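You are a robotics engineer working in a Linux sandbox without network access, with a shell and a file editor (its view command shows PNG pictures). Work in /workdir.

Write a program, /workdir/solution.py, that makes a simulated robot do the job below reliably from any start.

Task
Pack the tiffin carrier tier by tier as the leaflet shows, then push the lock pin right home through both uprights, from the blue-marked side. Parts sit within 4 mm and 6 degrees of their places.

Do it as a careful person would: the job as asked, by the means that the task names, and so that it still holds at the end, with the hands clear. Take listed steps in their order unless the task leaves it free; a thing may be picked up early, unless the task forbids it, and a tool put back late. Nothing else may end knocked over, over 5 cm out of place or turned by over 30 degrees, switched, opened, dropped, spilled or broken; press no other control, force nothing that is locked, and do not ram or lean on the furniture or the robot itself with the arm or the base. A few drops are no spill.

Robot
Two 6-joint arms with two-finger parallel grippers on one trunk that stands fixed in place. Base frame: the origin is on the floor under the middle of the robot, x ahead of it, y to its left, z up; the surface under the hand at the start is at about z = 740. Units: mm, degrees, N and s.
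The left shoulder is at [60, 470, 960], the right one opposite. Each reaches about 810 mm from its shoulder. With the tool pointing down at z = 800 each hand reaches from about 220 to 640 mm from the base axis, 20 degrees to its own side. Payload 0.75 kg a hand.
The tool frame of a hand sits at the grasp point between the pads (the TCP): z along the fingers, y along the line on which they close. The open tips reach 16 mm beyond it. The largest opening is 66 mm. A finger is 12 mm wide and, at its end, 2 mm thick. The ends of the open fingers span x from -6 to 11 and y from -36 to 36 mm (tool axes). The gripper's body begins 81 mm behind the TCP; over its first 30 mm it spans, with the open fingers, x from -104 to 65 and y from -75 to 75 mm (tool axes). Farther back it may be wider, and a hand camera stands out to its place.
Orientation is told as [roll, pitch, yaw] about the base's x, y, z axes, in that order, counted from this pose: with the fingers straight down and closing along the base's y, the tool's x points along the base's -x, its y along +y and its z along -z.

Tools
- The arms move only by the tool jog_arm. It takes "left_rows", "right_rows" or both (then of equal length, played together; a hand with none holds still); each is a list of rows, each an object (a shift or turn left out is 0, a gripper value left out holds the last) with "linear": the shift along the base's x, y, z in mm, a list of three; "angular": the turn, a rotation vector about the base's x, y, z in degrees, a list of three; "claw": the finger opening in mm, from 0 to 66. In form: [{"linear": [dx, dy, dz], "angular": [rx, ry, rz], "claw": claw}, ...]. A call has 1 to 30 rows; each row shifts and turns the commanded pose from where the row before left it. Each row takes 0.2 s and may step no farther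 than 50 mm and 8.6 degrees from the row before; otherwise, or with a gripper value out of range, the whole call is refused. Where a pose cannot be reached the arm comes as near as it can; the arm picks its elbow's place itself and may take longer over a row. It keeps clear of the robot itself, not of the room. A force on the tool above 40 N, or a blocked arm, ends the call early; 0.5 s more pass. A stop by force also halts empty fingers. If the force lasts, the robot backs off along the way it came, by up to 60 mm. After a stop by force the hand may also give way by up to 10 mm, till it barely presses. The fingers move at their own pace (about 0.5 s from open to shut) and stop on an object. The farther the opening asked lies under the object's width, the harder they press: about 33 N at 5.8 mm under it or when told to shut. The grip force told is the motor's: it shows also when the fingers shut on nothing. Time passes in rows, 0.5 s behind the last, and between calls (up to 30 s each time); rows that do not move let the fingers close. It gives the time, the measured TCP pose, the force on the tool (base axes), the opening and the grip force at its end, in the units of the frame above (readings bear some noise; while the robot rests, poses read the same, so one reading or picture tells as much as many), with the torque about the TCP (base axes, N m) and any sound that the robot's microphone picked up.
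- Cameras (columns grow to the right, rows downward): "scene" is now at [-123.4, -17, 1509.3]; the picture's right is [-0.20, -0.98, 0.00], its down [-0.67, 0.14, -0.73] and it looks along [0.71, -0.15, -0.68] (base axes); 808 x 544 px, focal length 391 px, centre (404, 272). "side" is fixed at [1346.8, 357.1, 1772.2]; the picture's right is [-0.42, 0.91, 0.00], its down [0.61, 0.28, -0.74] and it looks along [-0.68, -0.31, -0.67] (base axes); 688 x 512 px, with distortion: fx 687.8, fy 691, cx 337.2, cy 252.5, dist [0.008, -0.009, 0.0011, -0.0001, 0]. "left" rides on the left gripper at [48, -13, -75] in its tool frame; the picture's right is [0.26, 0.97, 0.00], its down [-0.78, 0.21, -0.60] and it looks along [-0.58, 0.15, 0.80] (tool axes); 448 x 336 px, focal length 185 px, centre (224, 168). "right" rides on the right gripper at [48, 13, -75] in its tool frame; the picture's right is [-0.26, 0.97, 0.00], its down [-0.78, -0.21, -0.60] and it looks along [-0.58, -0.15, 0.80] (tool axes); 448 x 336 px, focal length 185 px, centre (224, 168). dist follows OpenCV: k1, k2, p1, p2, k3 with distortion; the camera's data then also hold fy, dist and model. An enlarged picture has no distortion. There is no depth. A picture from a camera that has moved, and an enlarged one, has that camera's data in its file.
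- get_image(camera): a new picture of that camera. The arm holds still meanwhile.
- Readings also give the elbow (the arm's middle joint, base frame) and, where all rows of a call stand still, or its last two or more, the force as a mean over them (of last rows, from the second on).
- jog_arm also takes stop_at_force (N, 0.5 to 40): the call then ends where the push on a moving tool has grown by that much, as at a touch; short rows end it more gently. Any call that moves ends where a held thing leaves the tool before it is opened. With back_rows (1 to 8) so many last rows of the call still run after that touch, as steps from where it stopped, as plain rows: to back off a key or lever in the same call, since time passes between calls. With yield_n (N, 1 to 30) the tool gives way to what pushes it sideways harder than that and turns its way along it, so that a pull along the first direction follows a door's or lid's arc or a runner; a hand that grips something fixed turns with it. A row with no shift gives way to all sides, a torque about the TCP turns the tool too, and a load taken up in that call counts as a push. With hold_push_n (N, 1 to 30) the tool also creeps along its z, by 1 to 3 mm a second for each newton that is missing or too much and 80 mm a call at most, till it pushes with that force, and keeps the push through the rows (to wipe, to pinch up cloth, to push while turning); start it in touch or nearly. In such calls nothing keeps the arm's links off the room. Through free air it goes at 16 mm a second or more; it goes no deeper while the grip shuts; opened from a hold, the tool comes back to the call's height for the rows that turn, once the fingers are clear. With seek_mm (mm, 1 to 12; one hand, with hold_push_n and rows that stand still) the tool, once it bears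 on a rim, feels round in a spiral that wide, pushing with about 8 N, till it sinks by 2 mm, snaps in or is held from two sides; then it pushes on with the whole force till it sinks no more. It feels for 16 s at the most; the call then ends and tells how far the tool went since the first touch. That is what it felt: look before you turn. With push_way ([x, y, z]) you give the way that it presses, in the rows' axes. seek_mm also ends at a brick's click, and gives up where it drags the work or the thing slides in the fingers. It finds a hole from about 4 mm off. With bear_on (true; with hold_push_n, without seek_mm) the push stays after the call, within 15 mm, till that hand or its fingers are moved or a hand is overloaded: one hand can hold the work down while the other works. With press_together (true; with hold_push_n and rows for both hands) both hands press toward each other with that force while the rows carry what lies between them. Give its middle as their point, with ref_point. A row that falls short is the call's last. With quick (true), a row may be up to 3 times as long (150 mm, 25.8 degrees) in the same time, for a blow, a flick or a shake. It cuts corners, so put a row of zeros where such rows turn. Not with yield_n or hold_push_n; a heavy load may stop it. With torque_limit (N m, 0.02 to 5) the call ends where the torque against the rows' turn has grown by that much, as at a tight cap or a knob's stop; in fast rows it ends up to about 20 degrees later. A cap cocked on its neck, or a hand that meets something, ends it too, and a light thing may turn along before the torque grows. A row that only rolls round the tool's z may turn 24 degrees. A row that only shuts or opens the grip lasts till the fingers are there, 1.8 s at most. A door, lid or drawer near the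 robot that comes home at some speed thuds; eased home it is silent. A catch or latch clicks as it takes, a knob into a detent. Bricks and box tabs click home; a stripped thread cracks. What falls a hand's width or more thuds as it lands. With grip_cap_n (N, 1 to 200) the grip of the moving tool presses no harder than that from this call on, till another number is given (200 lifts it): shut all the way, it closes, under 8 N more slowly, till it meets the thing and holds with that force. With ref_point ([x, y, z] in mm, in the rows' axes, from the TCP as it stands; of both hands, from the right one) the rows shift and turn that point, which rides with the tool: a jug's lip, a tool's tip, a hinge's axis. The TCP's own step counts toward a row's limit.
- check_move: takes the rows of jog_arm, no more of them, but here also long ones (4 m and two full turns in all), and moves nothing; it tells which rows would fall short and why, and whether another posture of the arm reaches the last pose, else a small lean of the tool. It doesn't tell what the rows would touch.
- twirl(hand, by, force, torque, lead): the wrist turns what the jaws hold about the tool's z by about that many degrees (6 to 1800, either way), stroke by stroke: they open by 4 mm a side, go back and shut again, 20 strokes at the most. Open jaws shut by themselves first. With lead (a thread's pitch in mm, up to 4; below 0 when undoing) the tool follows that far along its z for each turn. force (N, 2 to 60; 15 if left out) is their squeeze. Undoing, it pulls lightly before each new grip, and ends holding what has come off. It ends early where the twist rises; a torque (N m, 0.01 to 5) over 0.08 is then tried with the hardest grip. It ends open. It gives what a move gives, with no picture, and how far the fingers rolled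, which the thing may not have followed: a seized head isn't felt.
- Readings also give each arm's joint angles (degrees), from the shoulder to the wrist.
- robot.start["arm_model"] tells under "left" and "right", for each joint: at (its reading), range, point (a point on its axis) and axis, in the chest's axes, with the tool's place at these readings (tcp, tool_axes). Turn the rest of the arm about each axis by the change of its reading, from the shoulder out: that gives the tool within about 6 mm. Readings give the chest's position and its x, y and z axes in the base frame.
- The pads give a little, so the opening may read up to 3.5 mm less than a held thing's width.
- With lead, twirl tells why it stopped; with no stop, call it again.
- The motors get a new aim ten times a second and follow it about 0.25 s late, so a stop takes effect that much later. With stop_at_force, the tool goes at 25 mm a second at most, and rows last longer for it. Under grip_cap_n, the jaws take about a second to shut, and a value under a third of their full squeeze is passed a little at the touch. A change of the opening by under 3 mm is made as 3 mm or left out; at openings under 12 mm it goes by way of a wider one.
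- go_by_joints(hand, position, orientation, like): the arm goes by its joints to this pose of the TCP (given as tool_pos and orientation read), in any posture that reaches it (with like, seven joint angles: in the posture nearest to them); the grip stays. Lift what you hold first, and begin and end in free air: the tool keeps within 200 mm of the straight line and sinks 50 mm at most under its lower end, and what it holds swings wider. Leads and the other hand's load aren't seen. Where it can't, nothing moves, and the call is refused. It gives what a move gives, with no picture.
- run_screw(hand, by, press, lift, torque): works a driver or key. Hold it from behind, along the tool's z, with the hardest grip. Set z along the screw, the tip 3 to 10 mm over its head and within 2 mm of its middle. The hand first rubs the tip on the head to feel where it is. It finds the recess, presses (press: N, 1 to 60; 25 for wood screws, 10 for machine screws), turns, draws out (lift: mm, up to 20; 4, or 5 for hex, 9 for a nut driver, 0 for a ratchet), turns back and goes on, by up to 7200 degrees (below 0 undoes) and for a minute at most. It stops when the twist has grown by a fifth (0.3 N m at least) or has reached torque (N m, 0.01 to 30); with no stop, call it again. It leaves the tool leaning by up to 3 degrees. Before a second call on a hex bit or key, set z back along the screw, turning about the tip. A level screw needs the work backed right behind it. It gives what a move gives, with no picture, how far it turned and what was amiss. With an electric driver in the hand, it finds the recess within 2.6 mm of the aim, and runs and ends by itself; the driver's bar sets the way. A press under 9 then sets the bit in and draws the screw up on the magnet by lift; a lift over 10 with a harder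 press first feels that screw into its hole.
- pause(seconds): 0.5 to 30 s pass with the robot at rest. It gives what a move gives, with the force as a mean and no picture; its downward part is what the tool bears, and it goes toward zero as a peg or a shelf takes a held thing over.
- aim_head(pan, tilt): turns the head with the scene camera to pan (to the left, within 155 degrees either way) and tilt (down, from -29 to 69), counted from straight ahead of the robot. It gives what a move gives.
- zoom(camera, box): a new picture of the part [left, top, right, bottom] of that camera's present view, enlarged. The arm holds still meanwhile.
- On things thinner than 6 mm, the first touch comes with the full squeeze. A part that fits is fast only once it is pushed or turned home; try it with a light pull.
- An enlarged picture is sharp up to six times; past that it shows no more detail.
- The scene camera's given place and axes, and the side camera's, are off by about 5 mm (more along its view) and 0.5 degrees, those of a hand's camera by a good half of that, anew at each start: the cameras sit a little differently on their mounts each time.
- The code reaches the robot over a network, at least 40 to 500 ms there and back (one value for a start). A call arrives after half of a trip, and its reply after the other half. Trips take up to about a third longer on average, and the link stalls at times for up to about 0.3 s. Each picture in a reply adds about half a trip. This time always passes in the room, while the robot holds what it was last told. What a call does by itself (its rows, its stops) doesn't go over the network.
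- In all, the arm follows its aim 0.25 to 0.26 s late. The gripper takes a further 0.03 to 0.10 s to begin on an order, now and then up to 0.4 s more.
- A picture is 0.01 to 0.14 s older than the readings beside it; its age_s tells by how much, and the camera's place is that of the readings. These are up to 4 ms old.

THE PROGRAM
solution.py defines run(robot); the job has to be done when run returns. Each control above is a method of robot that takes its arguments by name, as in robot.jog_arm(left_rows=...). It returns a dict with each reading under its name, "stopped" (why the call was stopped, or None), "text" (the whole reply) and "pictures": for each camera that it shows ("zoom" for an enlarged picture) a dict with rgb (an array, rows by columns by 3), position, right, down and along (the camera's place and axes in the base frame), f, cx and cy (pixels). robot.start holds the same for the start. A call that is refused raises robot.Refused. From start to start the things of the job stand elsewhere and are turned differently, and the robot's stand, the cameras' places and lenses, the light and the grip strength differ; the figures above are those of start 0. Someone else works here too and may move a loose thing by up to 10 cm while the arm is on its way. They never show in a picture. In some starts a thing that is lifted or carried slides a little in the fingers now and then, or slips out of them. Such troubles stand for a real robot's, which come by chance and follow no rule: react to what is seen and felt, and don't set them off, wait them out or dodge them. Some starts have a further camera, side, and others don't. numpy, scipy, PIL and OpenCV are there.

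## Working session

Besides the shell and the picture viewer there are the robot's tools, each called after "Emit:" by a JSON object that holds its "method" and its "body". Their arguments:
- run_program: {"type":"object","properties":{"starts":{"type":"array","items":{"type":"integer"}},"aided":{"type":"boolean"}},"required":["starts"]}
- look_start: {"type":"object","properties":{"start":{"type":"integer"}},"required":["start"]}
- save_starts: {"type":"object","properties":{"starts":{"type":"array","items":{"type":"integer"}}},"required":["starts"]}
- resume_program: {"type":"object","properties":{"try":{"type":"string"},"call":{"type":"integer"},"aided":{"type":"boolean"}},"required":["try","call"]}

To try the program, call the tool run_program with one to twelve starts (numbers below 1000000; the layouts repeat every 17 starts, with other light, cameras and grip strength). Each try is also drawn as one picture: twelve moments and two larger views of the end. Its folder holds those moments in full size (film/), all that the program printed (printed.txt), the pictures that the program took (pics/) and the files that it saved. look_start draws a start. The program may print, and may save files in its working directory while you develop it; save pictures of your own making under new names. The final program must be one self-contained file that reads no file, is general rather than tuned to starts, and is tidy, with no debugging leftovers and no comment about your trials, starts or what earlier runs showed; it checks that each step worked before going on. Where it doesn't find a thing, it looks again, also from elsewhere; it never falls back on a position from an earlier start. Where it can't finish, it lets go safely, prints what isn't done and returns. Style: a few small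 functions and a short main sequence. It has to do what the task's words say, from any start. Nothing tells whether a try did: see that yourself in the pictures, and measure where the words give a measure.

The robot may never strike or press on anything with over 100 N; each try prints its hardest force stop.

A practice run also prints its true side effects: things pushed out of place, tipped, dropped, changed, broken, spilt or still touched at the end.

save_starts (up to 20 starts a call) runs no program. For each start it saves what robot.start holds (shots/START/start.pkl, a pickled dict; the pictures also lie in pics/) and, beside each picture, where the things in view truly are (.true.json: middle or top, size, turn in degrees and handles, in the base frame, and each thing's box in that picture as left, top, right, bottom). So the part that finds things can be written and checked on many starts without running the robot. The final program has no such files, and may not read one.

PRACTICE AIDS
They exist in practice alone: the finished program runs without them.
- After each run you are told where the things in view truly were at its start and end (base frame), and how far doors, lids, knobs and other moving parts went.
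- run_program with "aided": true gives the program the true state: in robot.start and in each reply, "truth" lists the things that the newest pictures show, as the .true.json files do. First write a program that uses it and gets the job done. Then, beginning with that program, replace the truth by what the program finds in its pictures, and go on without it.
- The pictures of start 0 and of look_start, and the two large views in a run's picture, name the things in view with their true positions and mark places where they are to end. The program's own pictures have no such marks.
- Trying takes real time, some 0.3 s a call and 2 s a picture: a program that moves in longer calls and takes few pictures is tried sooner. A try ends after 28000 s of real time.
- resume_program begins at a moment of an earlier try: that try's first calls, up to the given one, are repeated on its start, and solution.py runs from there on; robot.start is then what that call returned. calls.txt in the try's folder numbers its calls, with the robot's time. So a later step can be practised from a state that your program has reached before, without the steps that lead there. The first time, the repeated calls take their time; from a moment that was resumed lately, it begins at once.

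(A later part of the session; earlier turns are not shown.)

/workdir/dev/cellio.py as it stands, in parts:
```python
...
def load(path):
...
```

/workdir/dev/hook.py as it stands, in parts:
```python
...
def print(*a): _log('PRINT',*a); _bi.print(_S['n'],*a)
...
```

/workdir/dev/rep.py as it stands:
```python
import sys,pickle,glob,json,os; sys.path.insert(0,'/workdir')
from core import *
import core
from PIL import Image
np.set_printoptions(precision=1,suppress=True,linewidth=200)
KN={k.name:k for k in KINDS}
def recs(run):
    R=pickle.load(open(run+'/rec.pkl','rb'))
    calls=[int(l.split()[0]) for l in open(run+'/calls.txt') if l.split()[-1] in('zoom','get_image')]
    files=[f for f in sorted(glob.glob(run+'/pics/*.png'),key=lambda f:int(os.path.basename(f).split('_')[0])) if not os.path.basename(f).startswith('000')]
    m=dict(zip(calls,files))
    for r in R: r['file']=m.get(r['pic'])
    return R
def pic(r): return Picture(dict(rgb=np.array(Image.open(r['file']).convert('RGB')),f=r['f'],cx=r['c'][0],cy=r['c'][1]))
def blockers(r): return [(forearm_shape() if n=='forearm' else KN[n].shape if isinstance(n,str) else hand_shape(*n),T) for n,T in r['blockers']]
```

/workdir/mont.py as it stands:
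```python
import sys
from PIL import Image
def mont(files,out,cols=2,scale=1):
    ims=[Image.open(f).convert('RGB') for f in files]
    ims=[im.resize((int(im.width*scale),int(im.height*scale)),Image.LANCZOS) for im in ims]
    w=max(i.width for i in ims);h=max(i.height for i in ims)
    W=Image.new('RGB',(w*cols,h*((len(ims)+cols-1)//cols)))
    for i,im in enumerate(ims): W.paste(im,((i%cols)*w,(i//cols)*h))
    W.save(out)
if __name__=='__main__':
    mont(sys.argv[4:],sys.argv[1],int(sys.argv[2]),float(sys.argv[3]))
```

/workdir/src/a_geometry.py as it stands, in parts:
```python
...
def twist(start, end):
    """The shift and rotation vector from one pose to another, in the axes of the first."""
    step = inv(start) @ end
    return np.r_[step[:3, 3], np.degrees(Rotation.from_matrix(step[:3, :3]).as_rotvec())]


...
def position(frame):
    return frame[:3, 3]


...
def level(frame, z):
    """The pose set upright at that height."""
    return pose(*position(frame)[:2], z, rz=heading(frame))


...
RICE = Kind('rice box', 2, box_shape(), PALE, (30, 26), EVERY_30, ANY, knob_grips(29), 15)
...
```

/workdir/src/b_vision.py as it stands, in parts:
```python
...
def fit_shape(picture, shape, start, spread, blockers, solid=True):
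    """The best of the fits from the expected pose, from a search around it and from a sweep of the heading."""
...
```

```bash
cd /workdir; python3 mont.py /tmp/a.png 2 1 runs/019_start6/film/09_1212s.png runs/019_start6/film/10_1258s.png; python3 -c "
from PIL import Image; print(Image.open('/tmp/a.png').size)"; ls runs/019_start6/pics | sed -n '640,665p' | tr '\n' ' '; sed -n 598,604p runs/019_start6/calls.txt
```

```text
(1280, 400)
683_zoom.png 684_scene.json 684_scene.png 598 1197.9 s jog_arm
599 1199.7 s jog_arm
600 1201.6 s jog_arm
601 1208.8 s jog_arm
602 1211.2 s jog_arm
603 1211.6 s zoom
604 1212.3 s get_image
```

View /tmp/a.png

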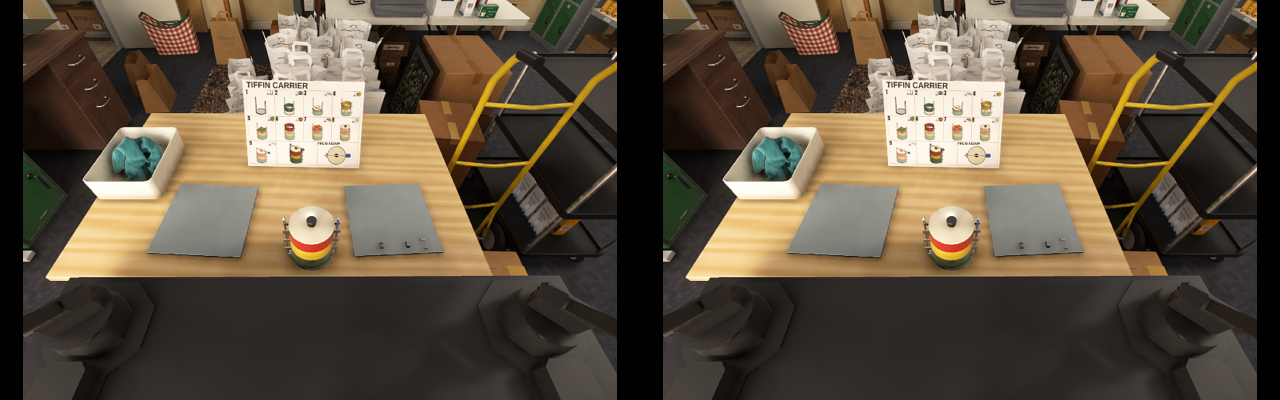

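```bash
cd /workdir; awk '$1>=246 && $1<=285' runs/019_start5/log.txt | grep -v "tight\|choose" | cut -c1-190 | head -50; python3 mont.py /tmp/a.png 2 1.5 runs/019_start5/o0255.jpg runs/019_start5/o0257.jpg
```

```text
246  355  move right 9 to [327.2   4.5 840.4] miss [ 1.1 -1.  -2.2] [ 0.1 -0.3  0.1] q [ 65.  48.  58. -11.  77.  98.] F [0.2, -1.4, -5.0]
247  355    right/frame True sc 0.75 n 67 d [ 0.2  0.3 -1.1  0.1  0.1  0.2] err [ 3.2 -3.   0.5] h0.3 l0.0/0
247  355    right/green tier True sc 0.90 n 180 d [-0.   0.3  0.3  0.1  0.2 -0. ] err [ 3.  -3.1 -0. ] h0.2 l0.0/0
247  355    right/rice box True sc 0.86 n 128 d [ 0.  -0.4 -5.6 -0.8  0.1 -0.9] err [ 3.  -2.9  2.2] h-0.1 l0.8/0
248  355    scene/frame True sc 0.83 n 98 d [-0.4  0.6 -1.2  0.  -0.   0.2] err [ 3.3 -3.   0.5] h0.4 l0.0/0
248  355    scene/green tier True sc 0.85 n 124 d [-0.2  0.2 -0.2  0.2  0.1 -0.3] err [ 3.1 -3.   0. ] h0.1 l0.0/0
248  355    scene/rice box True sc 0.80 n 62 d [ 1.5 -2.9 -6.4  0.1 -0.1 -0.1] err [ 3.1 -3.   1.3] h-0.1 l0.6/0
248  355 SEATED rice box True [ 0.5 -0.3  1.4 -0.6  0.1 -1.2] TRUE [([344.0, -4.0, 829.0], -120.0, 0, [740.0, 919.0]), ([320.0, 10.0, 767.0], 59.0, 0, [750.0, 784.0])]
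248  355 PLAN ('6.3', 'rice box', 'left', 'lean 24', array([610.9,  99.4, 751.8]), array([466., 138., 740.]), '-105', 'table 4.1') cpu 2
248  355 PICK rice box
248  355 PARK
249  362  move right 18 to [329.6   4.5 949.2] miss [ 2.1 -0.1  1.6] [-0.3  0.2  0.3] q [ 65.  44.  44. -11.  93.  94.] F [-3.0, -3.8, -4.5]
251  372  move right 45 to [ 209.6 -599.1 1089.6] miss [-0.6  0.9 -0.8] [ 0.7 -0.3 -0. ] q [-40. -38. 118.  -0.  90.  -2.] F [4.9, -0.9, 4.0]
253  381  move left 40 to [579.5 113.1 859. ] miss [ 2.9 -0.5 -1.5] [-0.2 -0.1 -0.1] q [-36.  45.  62.   7.  48.  -7.] F [1.8, 0.1, 3.0]
254  383  claw 31 30.7
255  383    left/rice box True sc 0.65 n 150 d [ 0.1  8.9 -8.3 -1.   0.3 -0. ] err [-3.4 -4.1  5.3] h-0.4 l2.5/0
256  385  move left 6 to [599.1 107.6 818.2] miss [-0.8 -0.   0.2] [-0.1  0.2  0.1] q [-35.  54.  53.   5.  49.  -5.] F [-13.5, 8.8, 0.9]
257  385    left/rice box True sc 0.62 n 141 d [ 0.7  1.3 -1.9 -0.5  0.1  0. ] err [-2.4 -4.   4.4] h-0.4 l2.2/0
258  387  move left 5 to [614.6 101.3 785.9] miss [0.  0.1 0.2] [-0.1  0.1  0.3] q [-34.  62.  44.   5.  51.  -4.] F [-16.7, 10.4, 1.7]
259  389  claw 0 0.0
260  390  move left 5 to [615.2 102.9 807.3] miss [-1.1  1.2 -4.9] [ 0.3  0.3 -0.1] q [-34.  60.  44.   4.  53.  -3.] F [0.4, -1.4, -5.3]
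260  390 PRINT Looking again: the rice box is not seen in the hand
260  390 REGROUP
260  390 PARK
262  401  move left 48 to [ 208.7  598.  1087.9] miss [-1.3 -3.  -1.9] [ 0.4 -0.7  0.7] q [ 42. -37. 117.  -1.  90.   6.] F [3.7, 1.3, 4.5]
262  401 PARK
263  401    scene/frame True sc 0.82 n 284 d [-0.2  0.6 -1.   0.  -0.  -0. ] err [ 3.2 -3.   0.5] h0.2 l0.0/0
264  401    scene/yellow tier True sc 0.83 n 347 d [ 0.   1.   1.1 -0.  -0.  -0. ] err [ 5.3 -2.  -1.5] h-0.3 l0.1/0
265  401    scene/red tier True sc 0.83 n 282 d [-1.   0.1  0.9  0.   0.   0. ] err [ 5.8 -2.3 -2.2] h-0.4 l0.2/0
266  401    scene/lid True sc 0.90 n 162 d [-1.1 -0.4  1.   0.  -0.3 -0. ] err [ 6.  -1.9 -3. ] h93.0 l0.1/0
267  401    scene/curry box True sc 0.66 n 159 d [ 0.1  2.2  2.6  0.   0.  -0. ] err [ 0.6 -1.5  0.8] h-0.3 l4.2/0
268  401    scene/curry box True sc 0.83 n 151 d [-0.5 -2.4  2.8  0.  -0.   0. ] err [ 1.  -3.4  1.7] h0.1 l0.3/0
269  401    scene/chutney pot True sc 0.81 n 127 d [ 1.9 -1.2 -3.4 -0.  -0.   0. ] err [ 2.6 -2.7  0.4] h36.7 l0.2/0
270  401    scene/chutney pot True sc 0.72 n 128 d [ 0.2  0.5  0.7  0.   0.  -0. ] err [ 6.3 -3.6 -3.8] h178.0 l0.3/0
271  401    scene/chutney pot True sc 0.72 n 127 d [0.4 0.9 1.1 0.1 0.1 0. ] err [ 6.3 -4.1 -3.9] h178.0 l0.1/0
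272  401    scene/chutney pot True sc 0.67 n 125 d [ 3.5 -2.6 -4.3 -0.  -0.   0. ] err [ 5.6 -5.4 -3.2] h-171.0 l0.3/0
273  401    scene/lock pin True sc 0.71 n 142 d [ 0.   0.1  0.1 -0.   0.   0.1] err [ 6.1 -4.6 -4.6] h-3.1 l0.9/90
275  401    find scene rice box [623.2  95.8 745. ] x1 True sc 0.67 0.67 0.67 n 148 d [-1.  -9.6  9.6  3.   0.5 15.8] err [-7.3 -4.9  8.6] h-0.1 l2.9/0
275  401 SURVEY missing [] fences 882
275  401 PLAN ('7.0', 'rice box', 'left', 'lean 24', array([619.5,  97.5, 748.4]), array([442., 126., 740.]), '-105', 'table 4.2') cpu 2
275  401 PICK rice box
275  401 PARK
277  425  move left 42 to [586.9 111.3 855. ] miss [ 1.5 -0.5 -2.2] [-0.1 -0.  -0.6] q [-35.  47.  59.   6.  50.  -7.] F [2.7, -0.6, 2.9]
278  426  claw 31 30.9
279  426    left/rice box True sc 0.63 n 150 d [ 0.2  5.3 -4.7 -1.1  0.1  0. ] err [-2.7 -4.3  4. ] h-0.1 l2.2/0
280  428  move left 6 to [606.1 105.6 815.1] miss [-0.5  0.3 -1.8] [-0.2  0.3 -0.1] q [-35.  56.  49.   5.  51.  -5.] F [-15.0, 9.3, 1.9]
281  428    left/rice box True sc 0.61 n 139 d [ 0.7  0.6 -1.2 -0.3  0.1  0. ] err [-2.1 -4.3  3.5] h-0.1 l2.0/0
282  430  move left 5 to [619.7  99.1 784.1] miss [-1.1  0.2 -0.7] [-0.3  0.1  0. ] q [-34.  64.  40.   5.  53.  -4.] F [-16.6, 10.7, 1.6]
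283  432  claw 0 13.8
284  433 TEXT ['stopped in row 3 (left hand): the held thing left the tool; the commanded pose is now the measured one']
```

View /tmp/a.png

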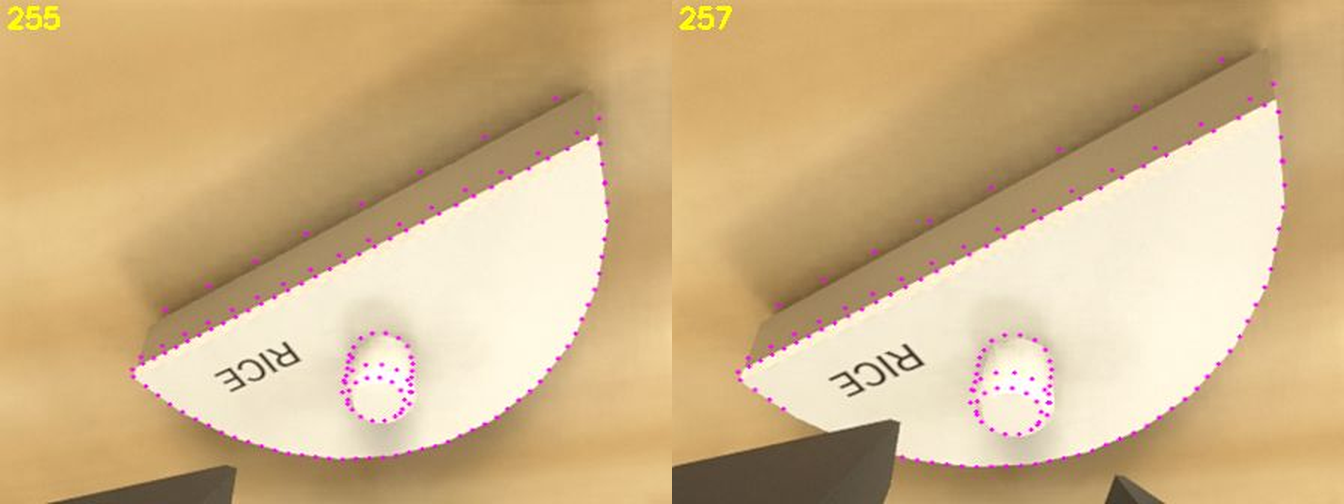

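```bash
cd /workdir; awk '$1>=286' runs/019_start5/log.txt | grep "left/\|claw 0\|move left [1-9] \|find" | cut -c1-170 | head -32; echo; awk '$1>=280 && $1<=400' runs/019_start10/log.txt | grep "left/rice\|claw 0\|move left [1-9] \|find\|PRINT\|PLAN" | cut -c1-180 | head -40
```

```text
300  446    find scene rice box [627.9  92.6 745. ] x1 True sc 0.66 0.66 0.66 n 148 d [ -7.1  -8.6  10.5   2.9   0.  -14.9] err [-7.  -5.3  8.7] h-0.0 l2.8/0
304  471    left/rice box True sc 0.64 n 150 d [ 0.2  5.4 -4.7 -0.9  0.2 -0. ] err [-2.3 -4.6  4.1] h-0.1 l2.2/0
305  473  move left 6 to [612.1 104.5 816.6] miss [ 1.   1.2 -0.4] [ 0.1  0.2 -0.2] q [-34.  57.  46.   4.  53.  -3.] F [-14.8, 9.6, 1.2]
306  473    left/rice box True sc 0.62 n 139 d [ 0.4  0.7 -1.2 -0.3  0.1 -0. ] err [-1.8 -4.6  3.5] h-0.0 l2.0/0
307  475  move left 5 to [625.2  96.5 783.1] miss [-0.  -0.2 -1.8] [-0.1 -0.  -0.2] q [-34.  66.  35.   4.  55.  -3.] F [-17.6, 11.3, 2.3]
308  476  move left 1 to [623.4  98.  780.2] miss [-1.7  1.4 -4.6] [-0.1  0.5 -0. ] q [-34.  66.  36.   4.  55.  -3.] F [17.1, -12.0, -4.5]
309  477  move left 1 to [625.6  96.6 786.6] miss [ 0.5 -0.   1.8] [-0.   0.1 -0.1] q [-34.  66.  35.   4.  55.  -2.] F [-3.8, 1.7, -4.3]
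310  478  move left 1 to [626.6  95.3 786.5] miss [ 1.5 -1.3  1.7] [ 0.1 -0.4  0.4] q [-34.  66.  35.   4.  55.  -2.] F [10.7, -7.9, -2.5]
311  479  claw 0 0.0
312  480  move left 5 to [627.7  96.7 810.6] miss [ 0.3  0.2 -2.2] [-0.   0.  -0.1] q [-34.  64.  34.   4.  58.  -2.] F [10.8, -9.2, -4.8]
327  492    find scene rice box [630.5  89.1 745. ] x1 True sc 0.66 0.66 0.65 n 146 d [ -7.3  -8.3  10.2   2.9  -0.  -17. ] err [-7.8 -4.7  8.8] h-0.1 l2.8/0
331  515    left/rice box True sc 0.60 n 151 d [-1.5  2.8 -4.3 -0.9  0.2  0.1] err [-4.3 -4.1  5.2] h-0.0 l2.3/0
332  517  move left 6 to [604.6 104.6 813.2] miss [-0.4 -0.5 -1.1] [-0.2 -0.1 -0.1] q [-34.  49.  67.   7.  29.  -4.] F [-11.9, 6.2, 1.5]
333  517    left/rice box True sc 0.58 0.58 0.58 n 146 d [ 0.2 -0.5 -1.  -0.5  0.3  0.2] err [-4.1 -4.1  4.8] h0.1 l2.1/0
334  520  move left 5 to [623.   94.9 787. ] miss [-0.3  0.1  1.2] [ 0.1 -0.1 -0.1] q [-34.  57.  57.   5.  31.  -3.] F [-14.0, 7.3, 3.5]
335  521  claw 0 0.0
336  523  move left 5 to [623.7  96.2 808.3] miss [-0.4  0.5 -4. ] [-0.1  0.4  0.1] q [-34.  55.  57.   4.  34.  -2.] F [-0.5, -0.9, -5.6]
351  533    find scene rice box [629.   87.1 745. ] x1 True sc 0.67 0.67 0.67 n 148 d [ -6.5  -7.9  10.    3.   -0.1 -16.7] err [-7.5 -5.1  8.6] h0.2 l2.9/0
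355  555    left/rice box True sc 0.60 n 151 d [-1.   2.9 -4.  -0.9  0.2 -0. ] err [-4.2 -4.6  5.1] h0.2 l2.3/0
356  557  move left 5 to [605.8 103.7 813.7] miss [ 1.7  1.  -0.6] [-0.1  0.2 -0.3] q [-34.  50.  66.   6.  30.  -4.] F [-12.3, 7.2, 3.1]
357  557    left/rice box True sc 0.65 0.57 n 146 d [ 1.6  2.5 -2.5 -2.2 -0.4 -0.3] err [-2.4 -4.3  3.7] h-0.0 l1.1/0
358  560  move left 5 to [625.3  94.2 785.6] miss [0.6 1.3 0.7] [-0.  -0.1  0.1] q [-34.  58.  55.   2.  33.  -0.] F [-13.2, 8.5, 3.2]
359  560  move left 1 to [626.3  93.9 785.4] miss [1.8 1.1 0.5] [-0.3 -0.  -0.1] q [-34.  58.  55.   3.  33.  -1.] F [-13.2, 9.9, 4.0]
360  561  move left 1 to [624.9  91.7 785. ] miss [ 0.4 -1.1  0.1] [ 0.2 -0.2  0.2] q [-34.  58.  55.   2.  32.  -0.] F [11.8, -8.8, -3.2]
361  562  claw 0 0.0
362  564  move left 5 to [621.9  91.6 804.9] miss [-2.1  0.  -5.2] [0.2 0.3 0. ] q [-34.  56.  56.   2.  34.   0.] F [-0.2, 0.1, -5.3]
377  574    find scene rice box [632.   81.2 745. ] x1 True sc 0.64 0.64 0.64 n 148 d [ -6.3  -6.1   8.4   2.9  -0.3 -17.8] err [-7.4 -4.6  8.4] h0.2 l2.9/0
381  595    left/rice box True sc 0.59 n 152 d [-1.   2.3 -3.8 -0.8  0.2  0.1] err [-4.4 -4.1  5.3] h0.2 l2.4/0
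382  597  move left 6 to [606.8  98.  813.4] miss [-0.1  0.6 -0.9] [ 0.  -0.2 -0.2] q [-35.  51.  64.   5.  30.  -3.] F [-12.0, 8.1, 2.2]
383  597    left/rice box True sc 0.63 0.57 0.57 n 145 d [ 1.5  2.9 -2.6 -2.2 -0.4 -0.3] err [-4.1 -4.1  5. ] h0.3 l2.2/0
384  599  move left 5 to [626.2  86.7 786.2] miss [ 0.9 -0.3  0.3] [-0.   0.2  0.2] q [-34.  59.  53.   5.  33.  -2.] F [-14.3, 9.3, 3.0]
385  600  claw 0 0.0

281  386 PLAN ('5.1', 'rice box', 'left', 'lean 24', array([599.7,  76.9, 741. ]), array([502., 474., 740.]), '120', 'table 1.3') cpu 1
288  413    left/rice box True sc 0.74 n 152 d [-1.6  0.4 -0.4 -0.7  0.1  0.3] err [0.5 8.5 0.8] h0.5 l0.7/0
289  415  move left 5 to [585.9  85.  815.5] miss [ 0.9 -1.2  1.4] [ 0.1 -0.   0. ] q [-38.  57.  47.   4.  52.  -8.] F [-13.3, 10.2, 1.6]
290  415    left/rice box True sc 0.70 n 147 d [-0.3  0.2 -0.7 -0.3  0.1  0.1] err [0.6 8.5 0.7] h0.6 l0.6/0
291  417  move left 5 to [598.6  81.3 783.3] miss [1.  2.5 1.2] [-0.2  0.3  0. ] q [-38.  64.  39.   4.  53.  -7.] F [-14.6, 10.6, 2.4]
292  418  move left 1 to [595.9  78.2 777.6] miss [-1.6 -0.6 -4.5] [ 0.1  0.  -0.2] q [-38.  64.  40.   4.  52.  -8.] F [5.2, -2.7, 0.8]
293  419  move left 1 to [598.4  78.2 784.5] miss [ 0.9 -0.6  2.4] [ 0.2 -0.1 -0.1] q [-38.  64.  38.   4.  53.  -7.] F [-1.0, 0.8, -4.0]
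294  420  move left 1 to [598.4  79.9 780.9] miss [ 1.   1.1 -1.2] [-0.2 -0.1 -0.1] q [-38.  64.  39.   4.  52.  -8.] F [14.3, -10.5, -4.9]
295  421  claw 0 13.8
296  423  move left 5 to [594.9  80.  797.9] miss [-1.9 -0.3 -7.9] [0.1 0.6 0.5] q [-38.  63.  38.   4.  56.  -7.] F [2.9, -2.0, -6.8]
297  423    left/rice box True sc 0.75 n 120 d [-1.6  0.2 -1.2  0.6  0.3  0.1] err [ 1.   8.8 -0.5] h0.4 l0.3/0
297  423 PLAN ('2.0', 'rice box', 'left', 'lean 23', array([597.4,  77.4, 757.5]), array([478., 594., 740.]), '135', 'table 1.3') cpu 2
300  436 PRINT Looking again: the left arm was stopped: stopped in row 7 (left hand): the held thing left the tool; the commanded pose is now the measured one
315  444    find scene rice box [422.2 523.4 745. ] x1 True sc 0.60 0.60 0.46 n 165 d [ -1.5  18.8 -10.   29.4  -0.8   0.3] err [-0.3 14.6 -2.3] h-179.9 l29.5/142
315  444 PLAN ('5.5', 'rice box', 'left', 'lean 24', array([437.3, 521.4, 740.4]), array([336.6, -19.1, 750. ]), '60', 'in') cpu 3
318  466    left/rice box True sc 0.58 0.56 0.54 n 139 d [ 6.9 -3.9  9.5  0.8 -3.7  1.6] err [-5.5 10.2  4. ] h-179.8 l29.7/142
319  469  move left 4 to [414.5 516.  818.8] miss [-1.1 -2.4 -0.6] [ 0.1 -0.   0.6] q [  7.  14. 122.  -3.  38.  12.] F [0.9, 0.9, 3.5]
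320  469    left/rice box True sc 0.60 n 99 d [ 0.5 -0.5 -0.7 -0.1  0.1 -0.1] err [-5.5 10.2  3.9] h-179.9 l29.6/142
321  471  move left 5 to [422.3 516.9 788.4] miss [ 3.2 -0.6  4. ] [-0.  -0.8 -0.3] q [  7.  19. 122.  -3.  33.  12.] F [-6.3, 0.7, 9.2]
322  472  move left 1 to [422.  517.1 788. ] miss [ 2.8 -0.5  3.5] [-0.  -0.6 -0.2] q [  7.  19. 122.  -3.  33.  12.] F [-2.1, -2.0, 15.5]
323  472  move left 1 to [420.5 517.4 787.3] miss [ 1.3 -0.2  2.8] [-0.  -0.4  0.4] q [  7.  19. 122.  -3.  33.  13.] F [-1.4, -2.1, 18.4]
324  473  move left 1 to [418.9 517.7 786.3] miss [-0.3  0.1  1.8] [-0.   0.1 -0.3] q [  7.  20. 122.  -3.  33.  12.] F [-7.5, -2.8, 23.0]
325  475  claw 0 0.0
326  476  move left 5 to [410.8 520.8 795.3] miss [-2.4  2.2 -7. ] [-0.2  0.7 -0.1] q [  7.  18. 122.  -2.  37.  11.] F [-0.2, -0.1, -5.8]
326  476 PRINT Looking again: the rice box is not seen in the hand
340  482    find scene rice box [430.3 518.2 745. ] x1 True sc 0.60 0.60 0.47 n 164 d [-1.7 19.3 -8.  33.8 12.2  5.2] err [-0.1 10.3 -2.3] h-173.5 l35.9/142
340  482 PLAN ('5.8', 'rice box', 'left', 'lean 24', array([446.6, 517.1, 741.2]), array([336.5, -19.2, 750. ]), '60', 'in') cpu 2
343  503    left/rice box True sc 0.59 0.59 0.56 n 132 d [ 2.4  0.6  8.4  0.6 -7.9 -0.1] err [-3.   7.5  1.8] h-175.1 l35.4/142
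344  506  move left 4 to [420.7 500.2 812.3] miss [-1.9  0.  -3.1] [-0.2  0.5  0. ] q [ -3.  15. 124.  20.  34. -21.] F [1.1, -0.5, 3.5]
345  506  move left 1 to [424.2 501.  817.7] miss [1.6 0.9 2.3] [ 0.3 -0.5  0.1] q [ -2.  14. 124.  19.  34. -20.] F [-0.4, -1.2, -5.6]
346  506    left/rice box True sc 0.59 0.58 0.54 n 112 d [ 0.3  0.7  2.2  0.5 -6.7  1.5] err [-3.2  7.4  2. ] h-175.4 l35.5/142
347  509  move left 5 to [434.1 505.1 786.9] miss [ 6.1 -1.2  5.2] [ 0.1 -1.4 -0.3] q [ -1.  20. 123.  22.  28. -23.] F [-4.3, -1.3, 10.0]
348  510  move left 2 to [433.4 505.5 786.7] miss [ 5.4 -0.8  5. ] [ 0.3 -1.1 -0. ] q [ -1.  20. 123.  21.  28. -21.] F [1.7, -1.7, 16.5]
349  511  move left 1 to [433.3 505.7 786.7] miss [ 5.3 -0.6  5. ] [ 0.  -1.1 -0.3] q [ -1.  20. 123.  22.  28. -22.] F [3.0, -2.0, 18.8]
350  512  move left 1 to [433.2 505.7 786.5] miss [ 5.2 -0.6  4.8] [ 0.2 -1.   0.2] q [ -1.  20. 123.  21.  28. -21.] F [1.0, -2.4, 23.6]
351  513  claw 0 0.0
352  514  move left 5 to [421.1 507.9 797.9] miss [ -9.2   3.6 -10.9] [-0.2  2.3 -0.1] q [ -1.  17. 123.  18.  33. -18.] F [4.4, -0.9, -5.0]
352  514 PRINT Looking again: the rice box is not seen in the hand
366  521    find scene rice box [430.9 532.2 745. ] x1 True sc 0.60 0.60 0.46 n 165 d [ -4.6  21.9 -12.5  30.1   0.3   2.8] err [ 1.2 16.2 -3.7] h-179.3 l30.1/142
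366  521 PLAN ('5.5', 'rice box', 'left', 'lean 24', array([448.1, 532.4, 739.1]), array([336.6, -19.1, 750. ]), '60', 'in') cpu 2
```

```bash
cd /workdir; grep "fingers\|left/" runs/019_start5/log.txt | cut -c1-170 | head -30; cat > /tmp/t.py <<'E'
import sys; sys.path.insert(0,'/workdir/dev')
from rep import *
R=recs('/workdir/runs/019_start5')
for r in R:
    if r['pic'] in(255,257,275):
        p=pic(r); print(r['pic'],r['file'],r['f'],position(r['pose']),[ (t['centre'],t['yaw'],t['size']) for t in r['truth']['rice box']])
        W=r['cam']@r['pose']
        for name,T in(('fit',r['pose']),('level',inv(r['cam'])@level(W,W[2,3]))):
            f=fit_shape(p,RICE.shape,T,np.diag([25,25,25,.01,.01,4]),blockers(r)); print(name,'%.2f'%f.score,twist(r['pose'],f.pose))
E
python3 /tmp/t.py
```

```text
 27   65    fingers True sc 0.96 n 74 d [ 4.4  0.9 -5.8  0.   0.  -0.1] 
 69  116    fingers True sc 0.92 n 74 d [-2.9 -2.6  3.3 -0.1 -0.   0.2] 
 70  116    left/frame True sc 0.75 n 440 d [-6.7  3.7  1.3  0.3  0.8 -2.4] err [ 3.  -2.7  0.5] h-0.2 l0.0/0
 72  119    left/frame True sc 0.70 n 365 d [-0.3  0.1  0.8  0.   0.1  0.1] err [ 3.  -2.7  0.5] h-0.2 l0.0/0
 76  124    left/frame True sc 0.76 n 316 d [-5.2  0.  -0.9  0.1  2.   0.1] err [ 3.6 -2.1  0.6] h-0.3 l3.0/3
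 78  129    left/frame True sc 0.78 n 316 d [-1.7  0.   0.7 -0.2  0.5 -0.5] err [ 2.8 -2.2  1.3] h-0.5 l1.5/2
 81  132    left/frame True sc 0.77 n 319 d [-2.2 -0.1 -0.5 -0.1  0.7 -0.2] err [ 2.8 -2.1  1. ] h-0.3 l1.1/1
 84  133    left/frame True sc 0.76 n 317 d [-0.8 -0.1  0.1  0.1  0.3  0.1] err [ 2.1 -1.9  0.7] h0.0 l0.6/1
 89  139    left/frame True sc 0.78 n 416 d [-1.9  0.4 -0.2  0.2 -0.1  0.2] err [ 2.4 -3.   0.5] h0.1 l0.0/0
111  164    left/green tier True sc 0.88 n 226 d [-1.2  1.8  2.2 -0.2 -0.  -0.1] err [ 3.7 -3.  -0.4] h-0.4 l0.2/0
113  166    left/green tier True sc 0.90 n 209 d [ 0.2  0.1 -0.1 -0.1 -0.1 -0.1] err [ 3.7 -2.9 -0.4] h-0.5 l0.2/0
118  172    left/green tier True sc 0.88 n 139 d [-2.  -3.2 -1.3 -1.2 -0.1  1.3] err [ 3.7 -2.3 -0.7] h-0.4 l1.2/1
121  182    left/green tier True sc 0.86 n 139 d [-0.2 -0.2 -0.1 -0.   0.1  0. ] err [ 1.4 -3.3  0.8] h-0.1 l0.7/1
122  182    left/frame True sc 0.78 n 210 d [ 1.1  0.3  0.9 -0.2 -0.2 -0.1] err [ 2.8 -2.9  0.5] h-0.1 l0.0/0
122  182    left/green tier True sc 0.85 n 138 d [ 0.  -0.1  0.1 -0.1 -0.1 -0. ] err [ 1.1 -2.8  0.2] h-0.0 l0.8/1
125  184    left/frame True sc 0.80 n 188 d [ 0.1 -0.5 -0.2 -0.   0.   0.4] err [ 2.7 -2.8  0.5] h0.1 l0.0/0
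125  184    left/green tier True sc 0.83 n 139 d [-0.  -0.1 -0.  -0.   0.  -0. ] err [ 1.4 -2.3  0.7] h-0.1 l0.1/0
131  192    left/frame True sc 0.80 n 57 d [ 0.9 -0.7 -0.   0.2  0.2 -0.4] err [ 2.7 -2.8  0.5] h-0.2 l0.0/0
131  192    left/green tier True sc 0.87 n 135 d [-0.1 -0.1 -0.  -0.1  0.1  0. ] err [ 1.6 -2.9  1.2] h-0.4 l0.1/0
137  196    left/frame True sc 0.81 n 55 d [ 0.  -0.3 -0.5  0.  -0.1  0.2] err [ 2.9 -2.8  0.5] h0.1 l0.0/0
137  196    left/green tier True sc 0.87 n 135 d [-0.  -0.   0.1  0.   0.1  0. ] err [ 2.4 -2.7  1.4] h0.1 l0.4/0
140  199    left/frame True sc 0.78 n 51 d [ 0.6 -0.5  0.1  0.2 -0.2  0.4] err [ 2.1 -2.9  0.5] h0.6 l0.0/0
140  199    left/green tier True sc 0.87 n 135 d [ 0.  -0.   0.1 -0.1  0.  -0. ] err [ 2.6 -2.8  1.6] h0.5 l0.2/0
144  203    left/frame True sc 0.76 n 112 d [-0.1 -0.7 -1.2  0.  -0.1 -0.4] err [ 1.9 -2.1  0.5] h0.0 l0.0/0
144  203    left/green tier True sc 0.81 n 206 d [-0.3 -2.2  2.5 -0.8  0.5  0.3] err [ 2.8 -3.4  0.3] h0.3 l0.3/0
255  383    left/rice box True sc 0.65 n 150 d [ 0.1  8.9 -8.3 -1.   0.3 -0. ] err [-3.4 -4.1  5.3] h-0.4 l2.5/0
257  385    left/rice box True sc 0.62 n 141 d [ 0.7  1.3 -1.9 -0.5  0.1  0. ] err [-2.4 -4.   4.4] h-0.4 l2.2/0
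279  426    left/rice box True sc 0.63 n 150 d [ 0.2  5.3 -4.7 -1.1  0.1  0. ] err [-2.7 -4.3  4. ] h-0.1 l2.2/0
281  428    left/rice box True sc 0.61 n 139 d [ 0.7  0.6 -1.2 -0.3  0.1  0. ] err [-2.1 -4.3  3.5] h-0.1 l2.0/0
304  471    left/rice box True sc 0.64 n 150 d [ 0.2  5.4 -4.7 -0.9  0.2 -0. ] err [-2.3 -4.6  4.1] h-0.1 l2.2/0
255 /workdir/runs/019_start5/pics/287_zoom.png 537.9 [  4.4 -82.7 186. ] [([623.0, 105.0, 757.0], -74.0, [110.0, 52.0, 34.0]), ([320.0, 10.0, 767.0], 59.0, [110.0, 52.0, 34.0])]
fit 0.65 [ 0.  0. -0. -0.  0. -0.]
level 0.68 [ 1.   1.7 -2.  -2.2 -0.4 -0.2]
257 /workdir/runs/019_start5/pics/289_zoom.png 486.1 [  1.1 -61.7 149.7] [([623.0, 105.0, 757.0], -74.0, [110.0, 52.0, 34.0]), ([320.0, 10.0, 767.0], 59.0, [110.0, 52.0, 34.0])]
fit 0.62 [ 0.  0. -0. -0. -0.  0.]
level 0.67 [ 0.8  1.4 -1.4 -2.  -0.4 -0.3]
275 /workdir/runs/019_start5/pics/308_zoom.png 2015.3 [ -97.7  -98.  1045.6] [([629.0, 103.0, 757.0], -74.0, [110.0, 52.0, 34.0]), ([320.0, 10.0, 767.0], 59.0, [110.0, 52.0, 34.0])]
fit 0.67 [-0.  -0.3  0.4 -0.   0.  -0. ]
level 0.71 [ 1.1  6.8 -7.  -3.  -0.1 -0.2]
```

```bash
cd /workdir; grep -c "left the tool" runs/01[6-9]*/log.txt | grep -v ":0"; for f in runs/01[6-9]*/log.txt; do grep -B4 -A1 "TEXT.*left the tool" $f | grep -v "tight\|choose" | cut -c1-150| sed "s|^|${f:5:11} |"; done; python3 mont.py /tmp/a.png 2 1.2 runs/019_start10/o0297.jpg runs/019_start10/o0315.jpg runs/019_start10/o0318.jpg runs/019_start10/o0346.jpg
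```

```text
runs/017_start6/log.txt:2
runs/019_start10/log.txt:2
runs/019_start3/log.txt:4
runs/019_start5/log.txt:2
017_start6/ 166  322   room 22
017_start6/ 168  350  move right 47 to [ 302.  -423.8  802.9] miss [ 1.4 -1.4 -0.7] [0.5 0.3 0.6] q [ 14.   5. 143.  -6.  33. -36.] F [2.2, -0.3, 2.6]
017_start6/ 169  350    right/rice box True sc 0.87 0.55 n 93 d [ 4.5 -1.7  0.2  0.6  3.   6.3] err [0.9 1.7 0.4] h-0.2 l2.7/3
017_start6/ 169  350 LINE_UP rice box 25 3
017_start6/ 170  353 TEXT ['stopped in row 3 (right hand): the held thing left the tool; the commanded pose is now the measured one']
017_start6/ 171  354 PRINT Looking again: the right arm was stopped: stopped in row 3 (right hand): the held thing left the tool; the commanded pose is now the me
019_start10 297  423 PLAN ('2.0', 'rice box', 'left', 'lean 23', array([597.4,  77.4, 757.5]), array([478., 594., 740.]), '135', 'table 1.3') cpu 2
019_start10 297  423 SET_DOWN rice box
019_start10 299  434 TEXT ['stopped in row 7 (left hand): the held thing left the tool; the commanded pose is now the measured one']
019_start10 300  436 PRINT Looking again: the left arm was stopped: stopped in row 7 (left hand): the held thing left the tool; the commanded pose is now the meas
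019_start3/ 407  684 TEXT ['stopped in row 6 (left hand): the held thing left the tool; the commanded pose is now the measured one']
019_start3/ 408  686 PRINT Looking again: the left arm was stopped: stopped in row 6 (left hand): the held thing left the tool; the commanded pose is now the meas
019_start3/ --
019_start3/ 757 1241  move right 6 to [ 460.4 -520.4  816.2] miss [-0.3 -0.3  0.1] [0.  0.1 0.1] q [ -6.  25. 105.  -4.  53. 112.] F [2.5, 1.0, 3.0]
019_start3/ 758 1241    right/curry box True sc 0.88 n 117 d [ 0.2 -0.1 -0.3  0.1  0.1 -0. ] err [-0.7  1.1  1.1] h0.4 l0.2/0
019_start3/ 759 1243  move right 5 to [ 460.3 -518.9  780.9] miss [-0.4  1.2 -0.1] [-0.2 -0.  -0.2] q [ -5.  29. 106.  -4.  48. 112.] F [1.3, -0.8, 3.6]
019_start3/ 760 1245  claw 0 13.9
019_start3/ 761 1247 TEXT ['stopped in row 5 (right hand): the held thing left the tool; the commanded pose is now the measured one']
019_start3/ 762 1248 PRINT Looking again: the right arm was stopped: stopped in row 5 (right hand): the held thing left the tool; the commanded pose is now the me
019_start5/ 280  428  move left 6 to [606.1 105.6 815.1] miss [-0.5  0.3 -1.8] [-0.2  0.3 -0.1] q [-35.  56.  49.   5.  51.  -5.] F [-15.0, 9.3, 1.9]
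019_start5/ 281  428    left/rice box True sc 0.61 n 139 d [ 0.7  0.6 -1.2 -0.3  0.1  0. ] err [-2.1 -4.3  3.5] h-0.1 l2.0/0
019_start5/ 282  430  move left 5 to [619.7  99.1 784.1] miss [-1.1  0.2 -0.7] [-0.3  0.1  0. ] q [-34.  64.  40.   5.  53.  -4.] F [-16.6, 10.7, 1.6]
019_start5/ 283  432  claw 0 13.8
019_start5/ 284  433 TEXT ['stopped in row 3 (left hand): the held thing left the tool; the commanded pose is now the measured one']
019_start5/ 285  434 PRINT Looking again: the left arm was stopped: stopped in row 3 (left hand): the held thing left the tool; the commanded pose is now the meas
```

View /tmp/a.png

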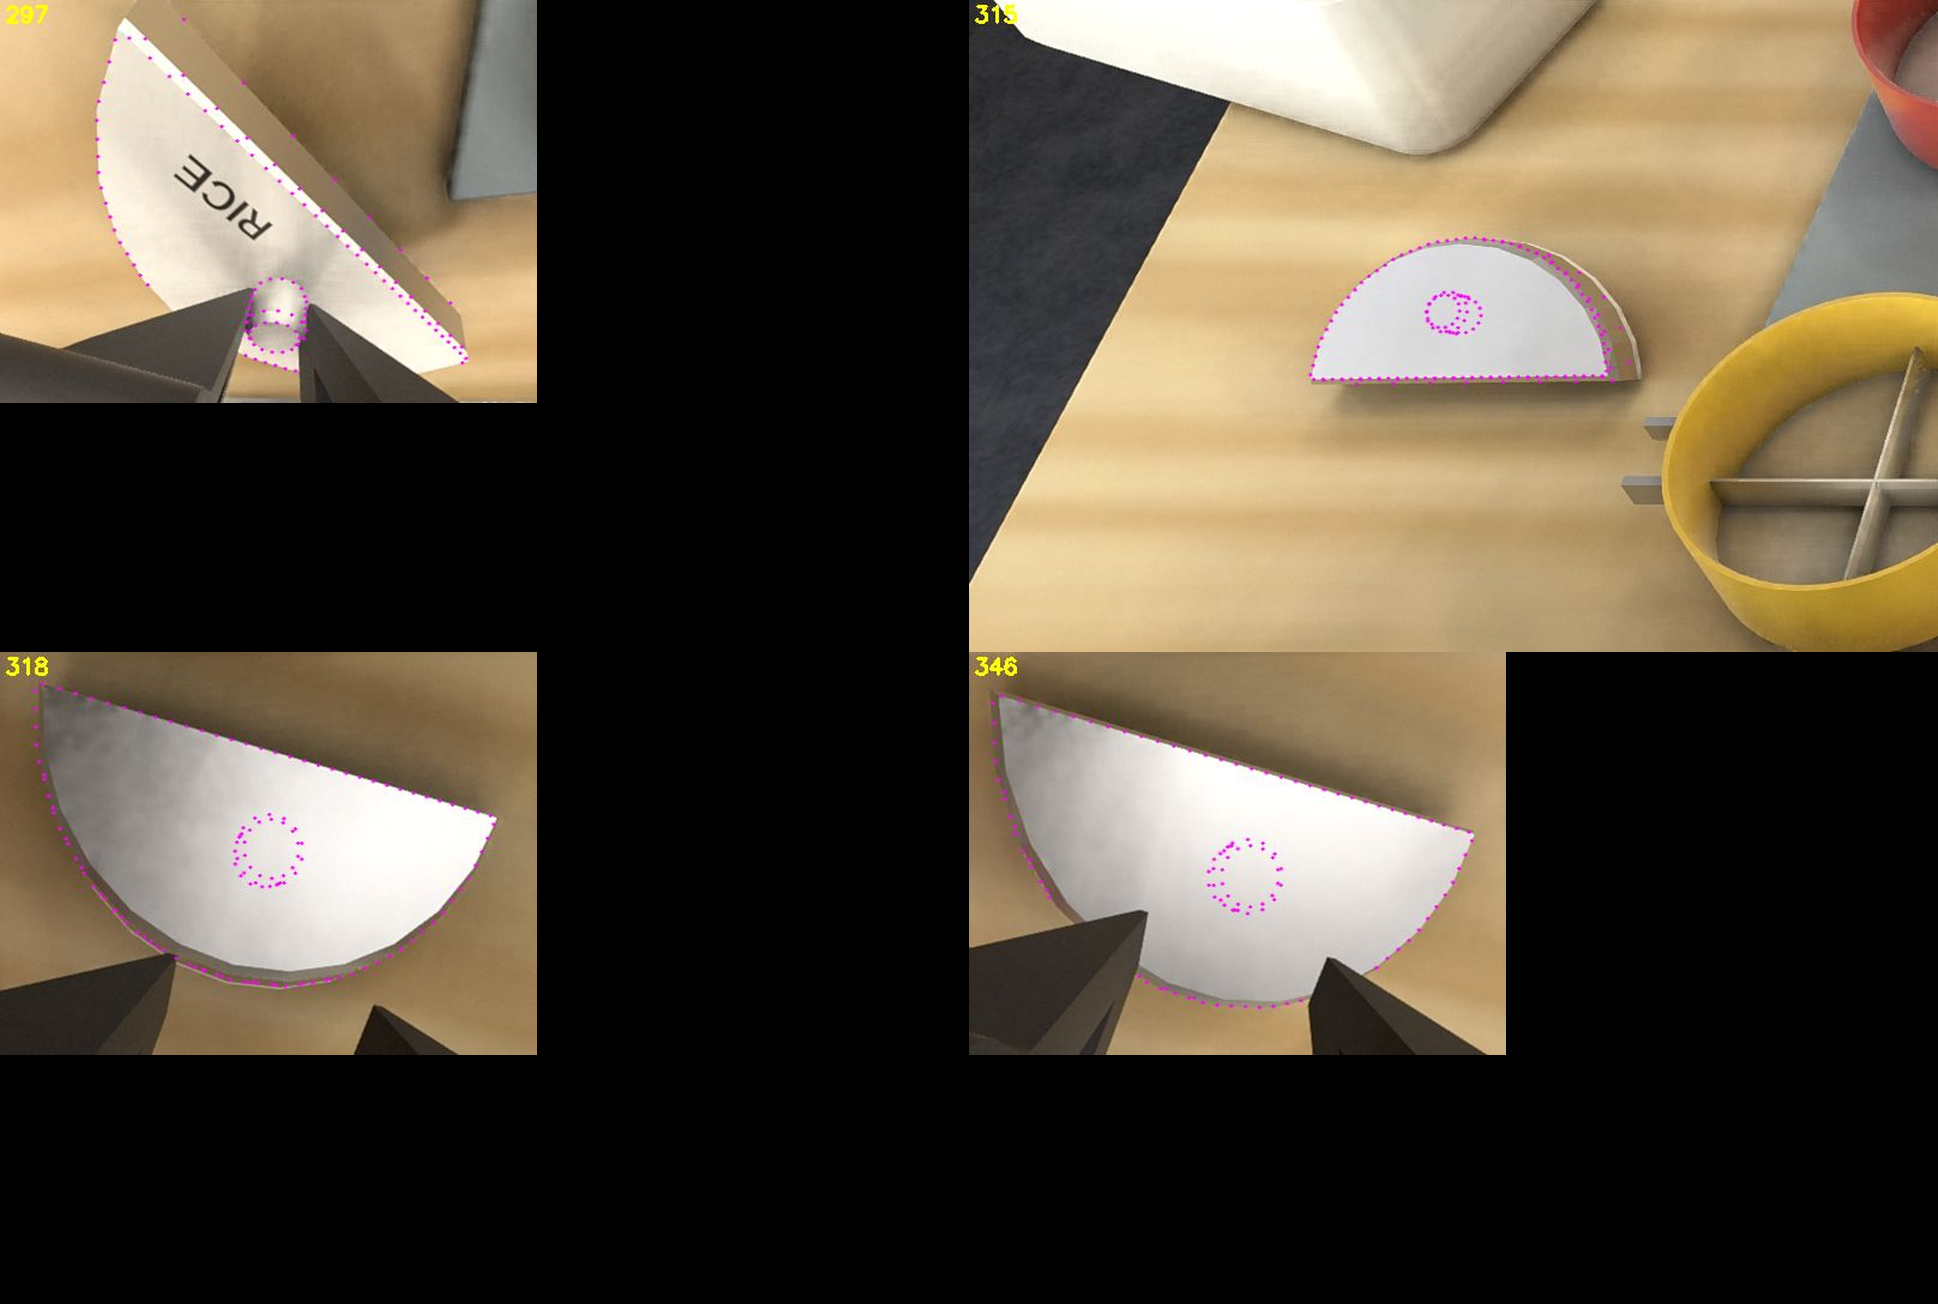

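```bash
cd /workdir; cat dev/room.py; ls runs/019_start10/*.pkl; python3 - <<'E'
import json,glob
for s in range(17):
    f=glob.glob('/workdir/shots/%d/pics/*scene*.true.json'%s)
    if not f: print(s,'none'); continue
    d=json.load(open(f[0])); d=d if isinstance(d,list) else d.get('things',d)
    print(s,[(t['name'],t.get('centre'),t.get('size'),t.get('yaw')) for t in d if not any(w in t['name'] for w in('tier','box','pot','lid','pin','frame')) ])
E
```

```text
import sys; sys.path.insert(0,'/workdir/dev')
from rep import *
from mont import mont
out=[]
for run in sys.argv[1:]:
    if run.isdigit(): f='/workdir/shots/%s/pics/000_scene.png'%run
    else: f=sorted(glob.glob('/workdir/runs/'+run+'/pics/*_scene.png'))[:3][-1]
    d=json.load(open(f[:-4]+'.json')); d['rgb']=np.array(Image.open(f).convert('RGB'))
    v=TableView(Picture(d),camera_pose(d),[]); room=v.room([],np.zeros((0,3)))
    im=v.sample(v.picture.rgb,0).clip(0,255).astype(np.uint8).copy()
    im[room<=0]=im[room<=0]//2+np.array([0,0,100],np.uint8); im[(abs(room-70)<2)]=(255,0,0)
    for p in v.fences(): cv2.circle(im,(int((p[1]+690)/3),int((p[0]-190)/3)),1,(0,255,0),-1)
    im=np.ascontiguousarray(im[:220,30:-30][::-1,::-1]); cv2.putText(im,run[-9:],(3,14),0,.5,(255,255,255))
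    o='/tmp/r%d.png'%len(out); Image.fromarray(im).save(o); out.append(o)
mont(out,'/tmp/a.png',4,1.15)
runs/019_start10/cell0023.pkl
runs/019_start10/cell0066.pkl
runs/019_start10/cell0108.pkl
runs/019_start10/cell0150.pkl
runs/019_start10/cell0244.pkl
runs/019_start10/cell0281.pkl
runs/019_start10/cell0315.pkl
runs/019_start10/cell0340.pkl
runs/019_start10/cell0366.pkl
runs/019_start10/cell0392.pkl
runs/019_start10/cell0409.pkl
runs/019_start10/cell0426.pkl
runs/019_start10/cell0443.pkl
runs/019_start10/cell0460.pkl
runs/019_start10/cell0485.pkl
runs/019_start10/rec.pkl
runs/019_start10/servo.pkl
0 []
1 []
2 []
3 []
4 []
5 []
6 []
7 []
8 []
9 []
10 []
11 []
12 []
13 []
14 []
15 []
16 []
```

```bash
cd /workdir; python3 dev/room.py 0 1 2 3 4 5 6 7 8 9 019_start10 11 12 13 14 15 && echo ok
```

```text
ok
```

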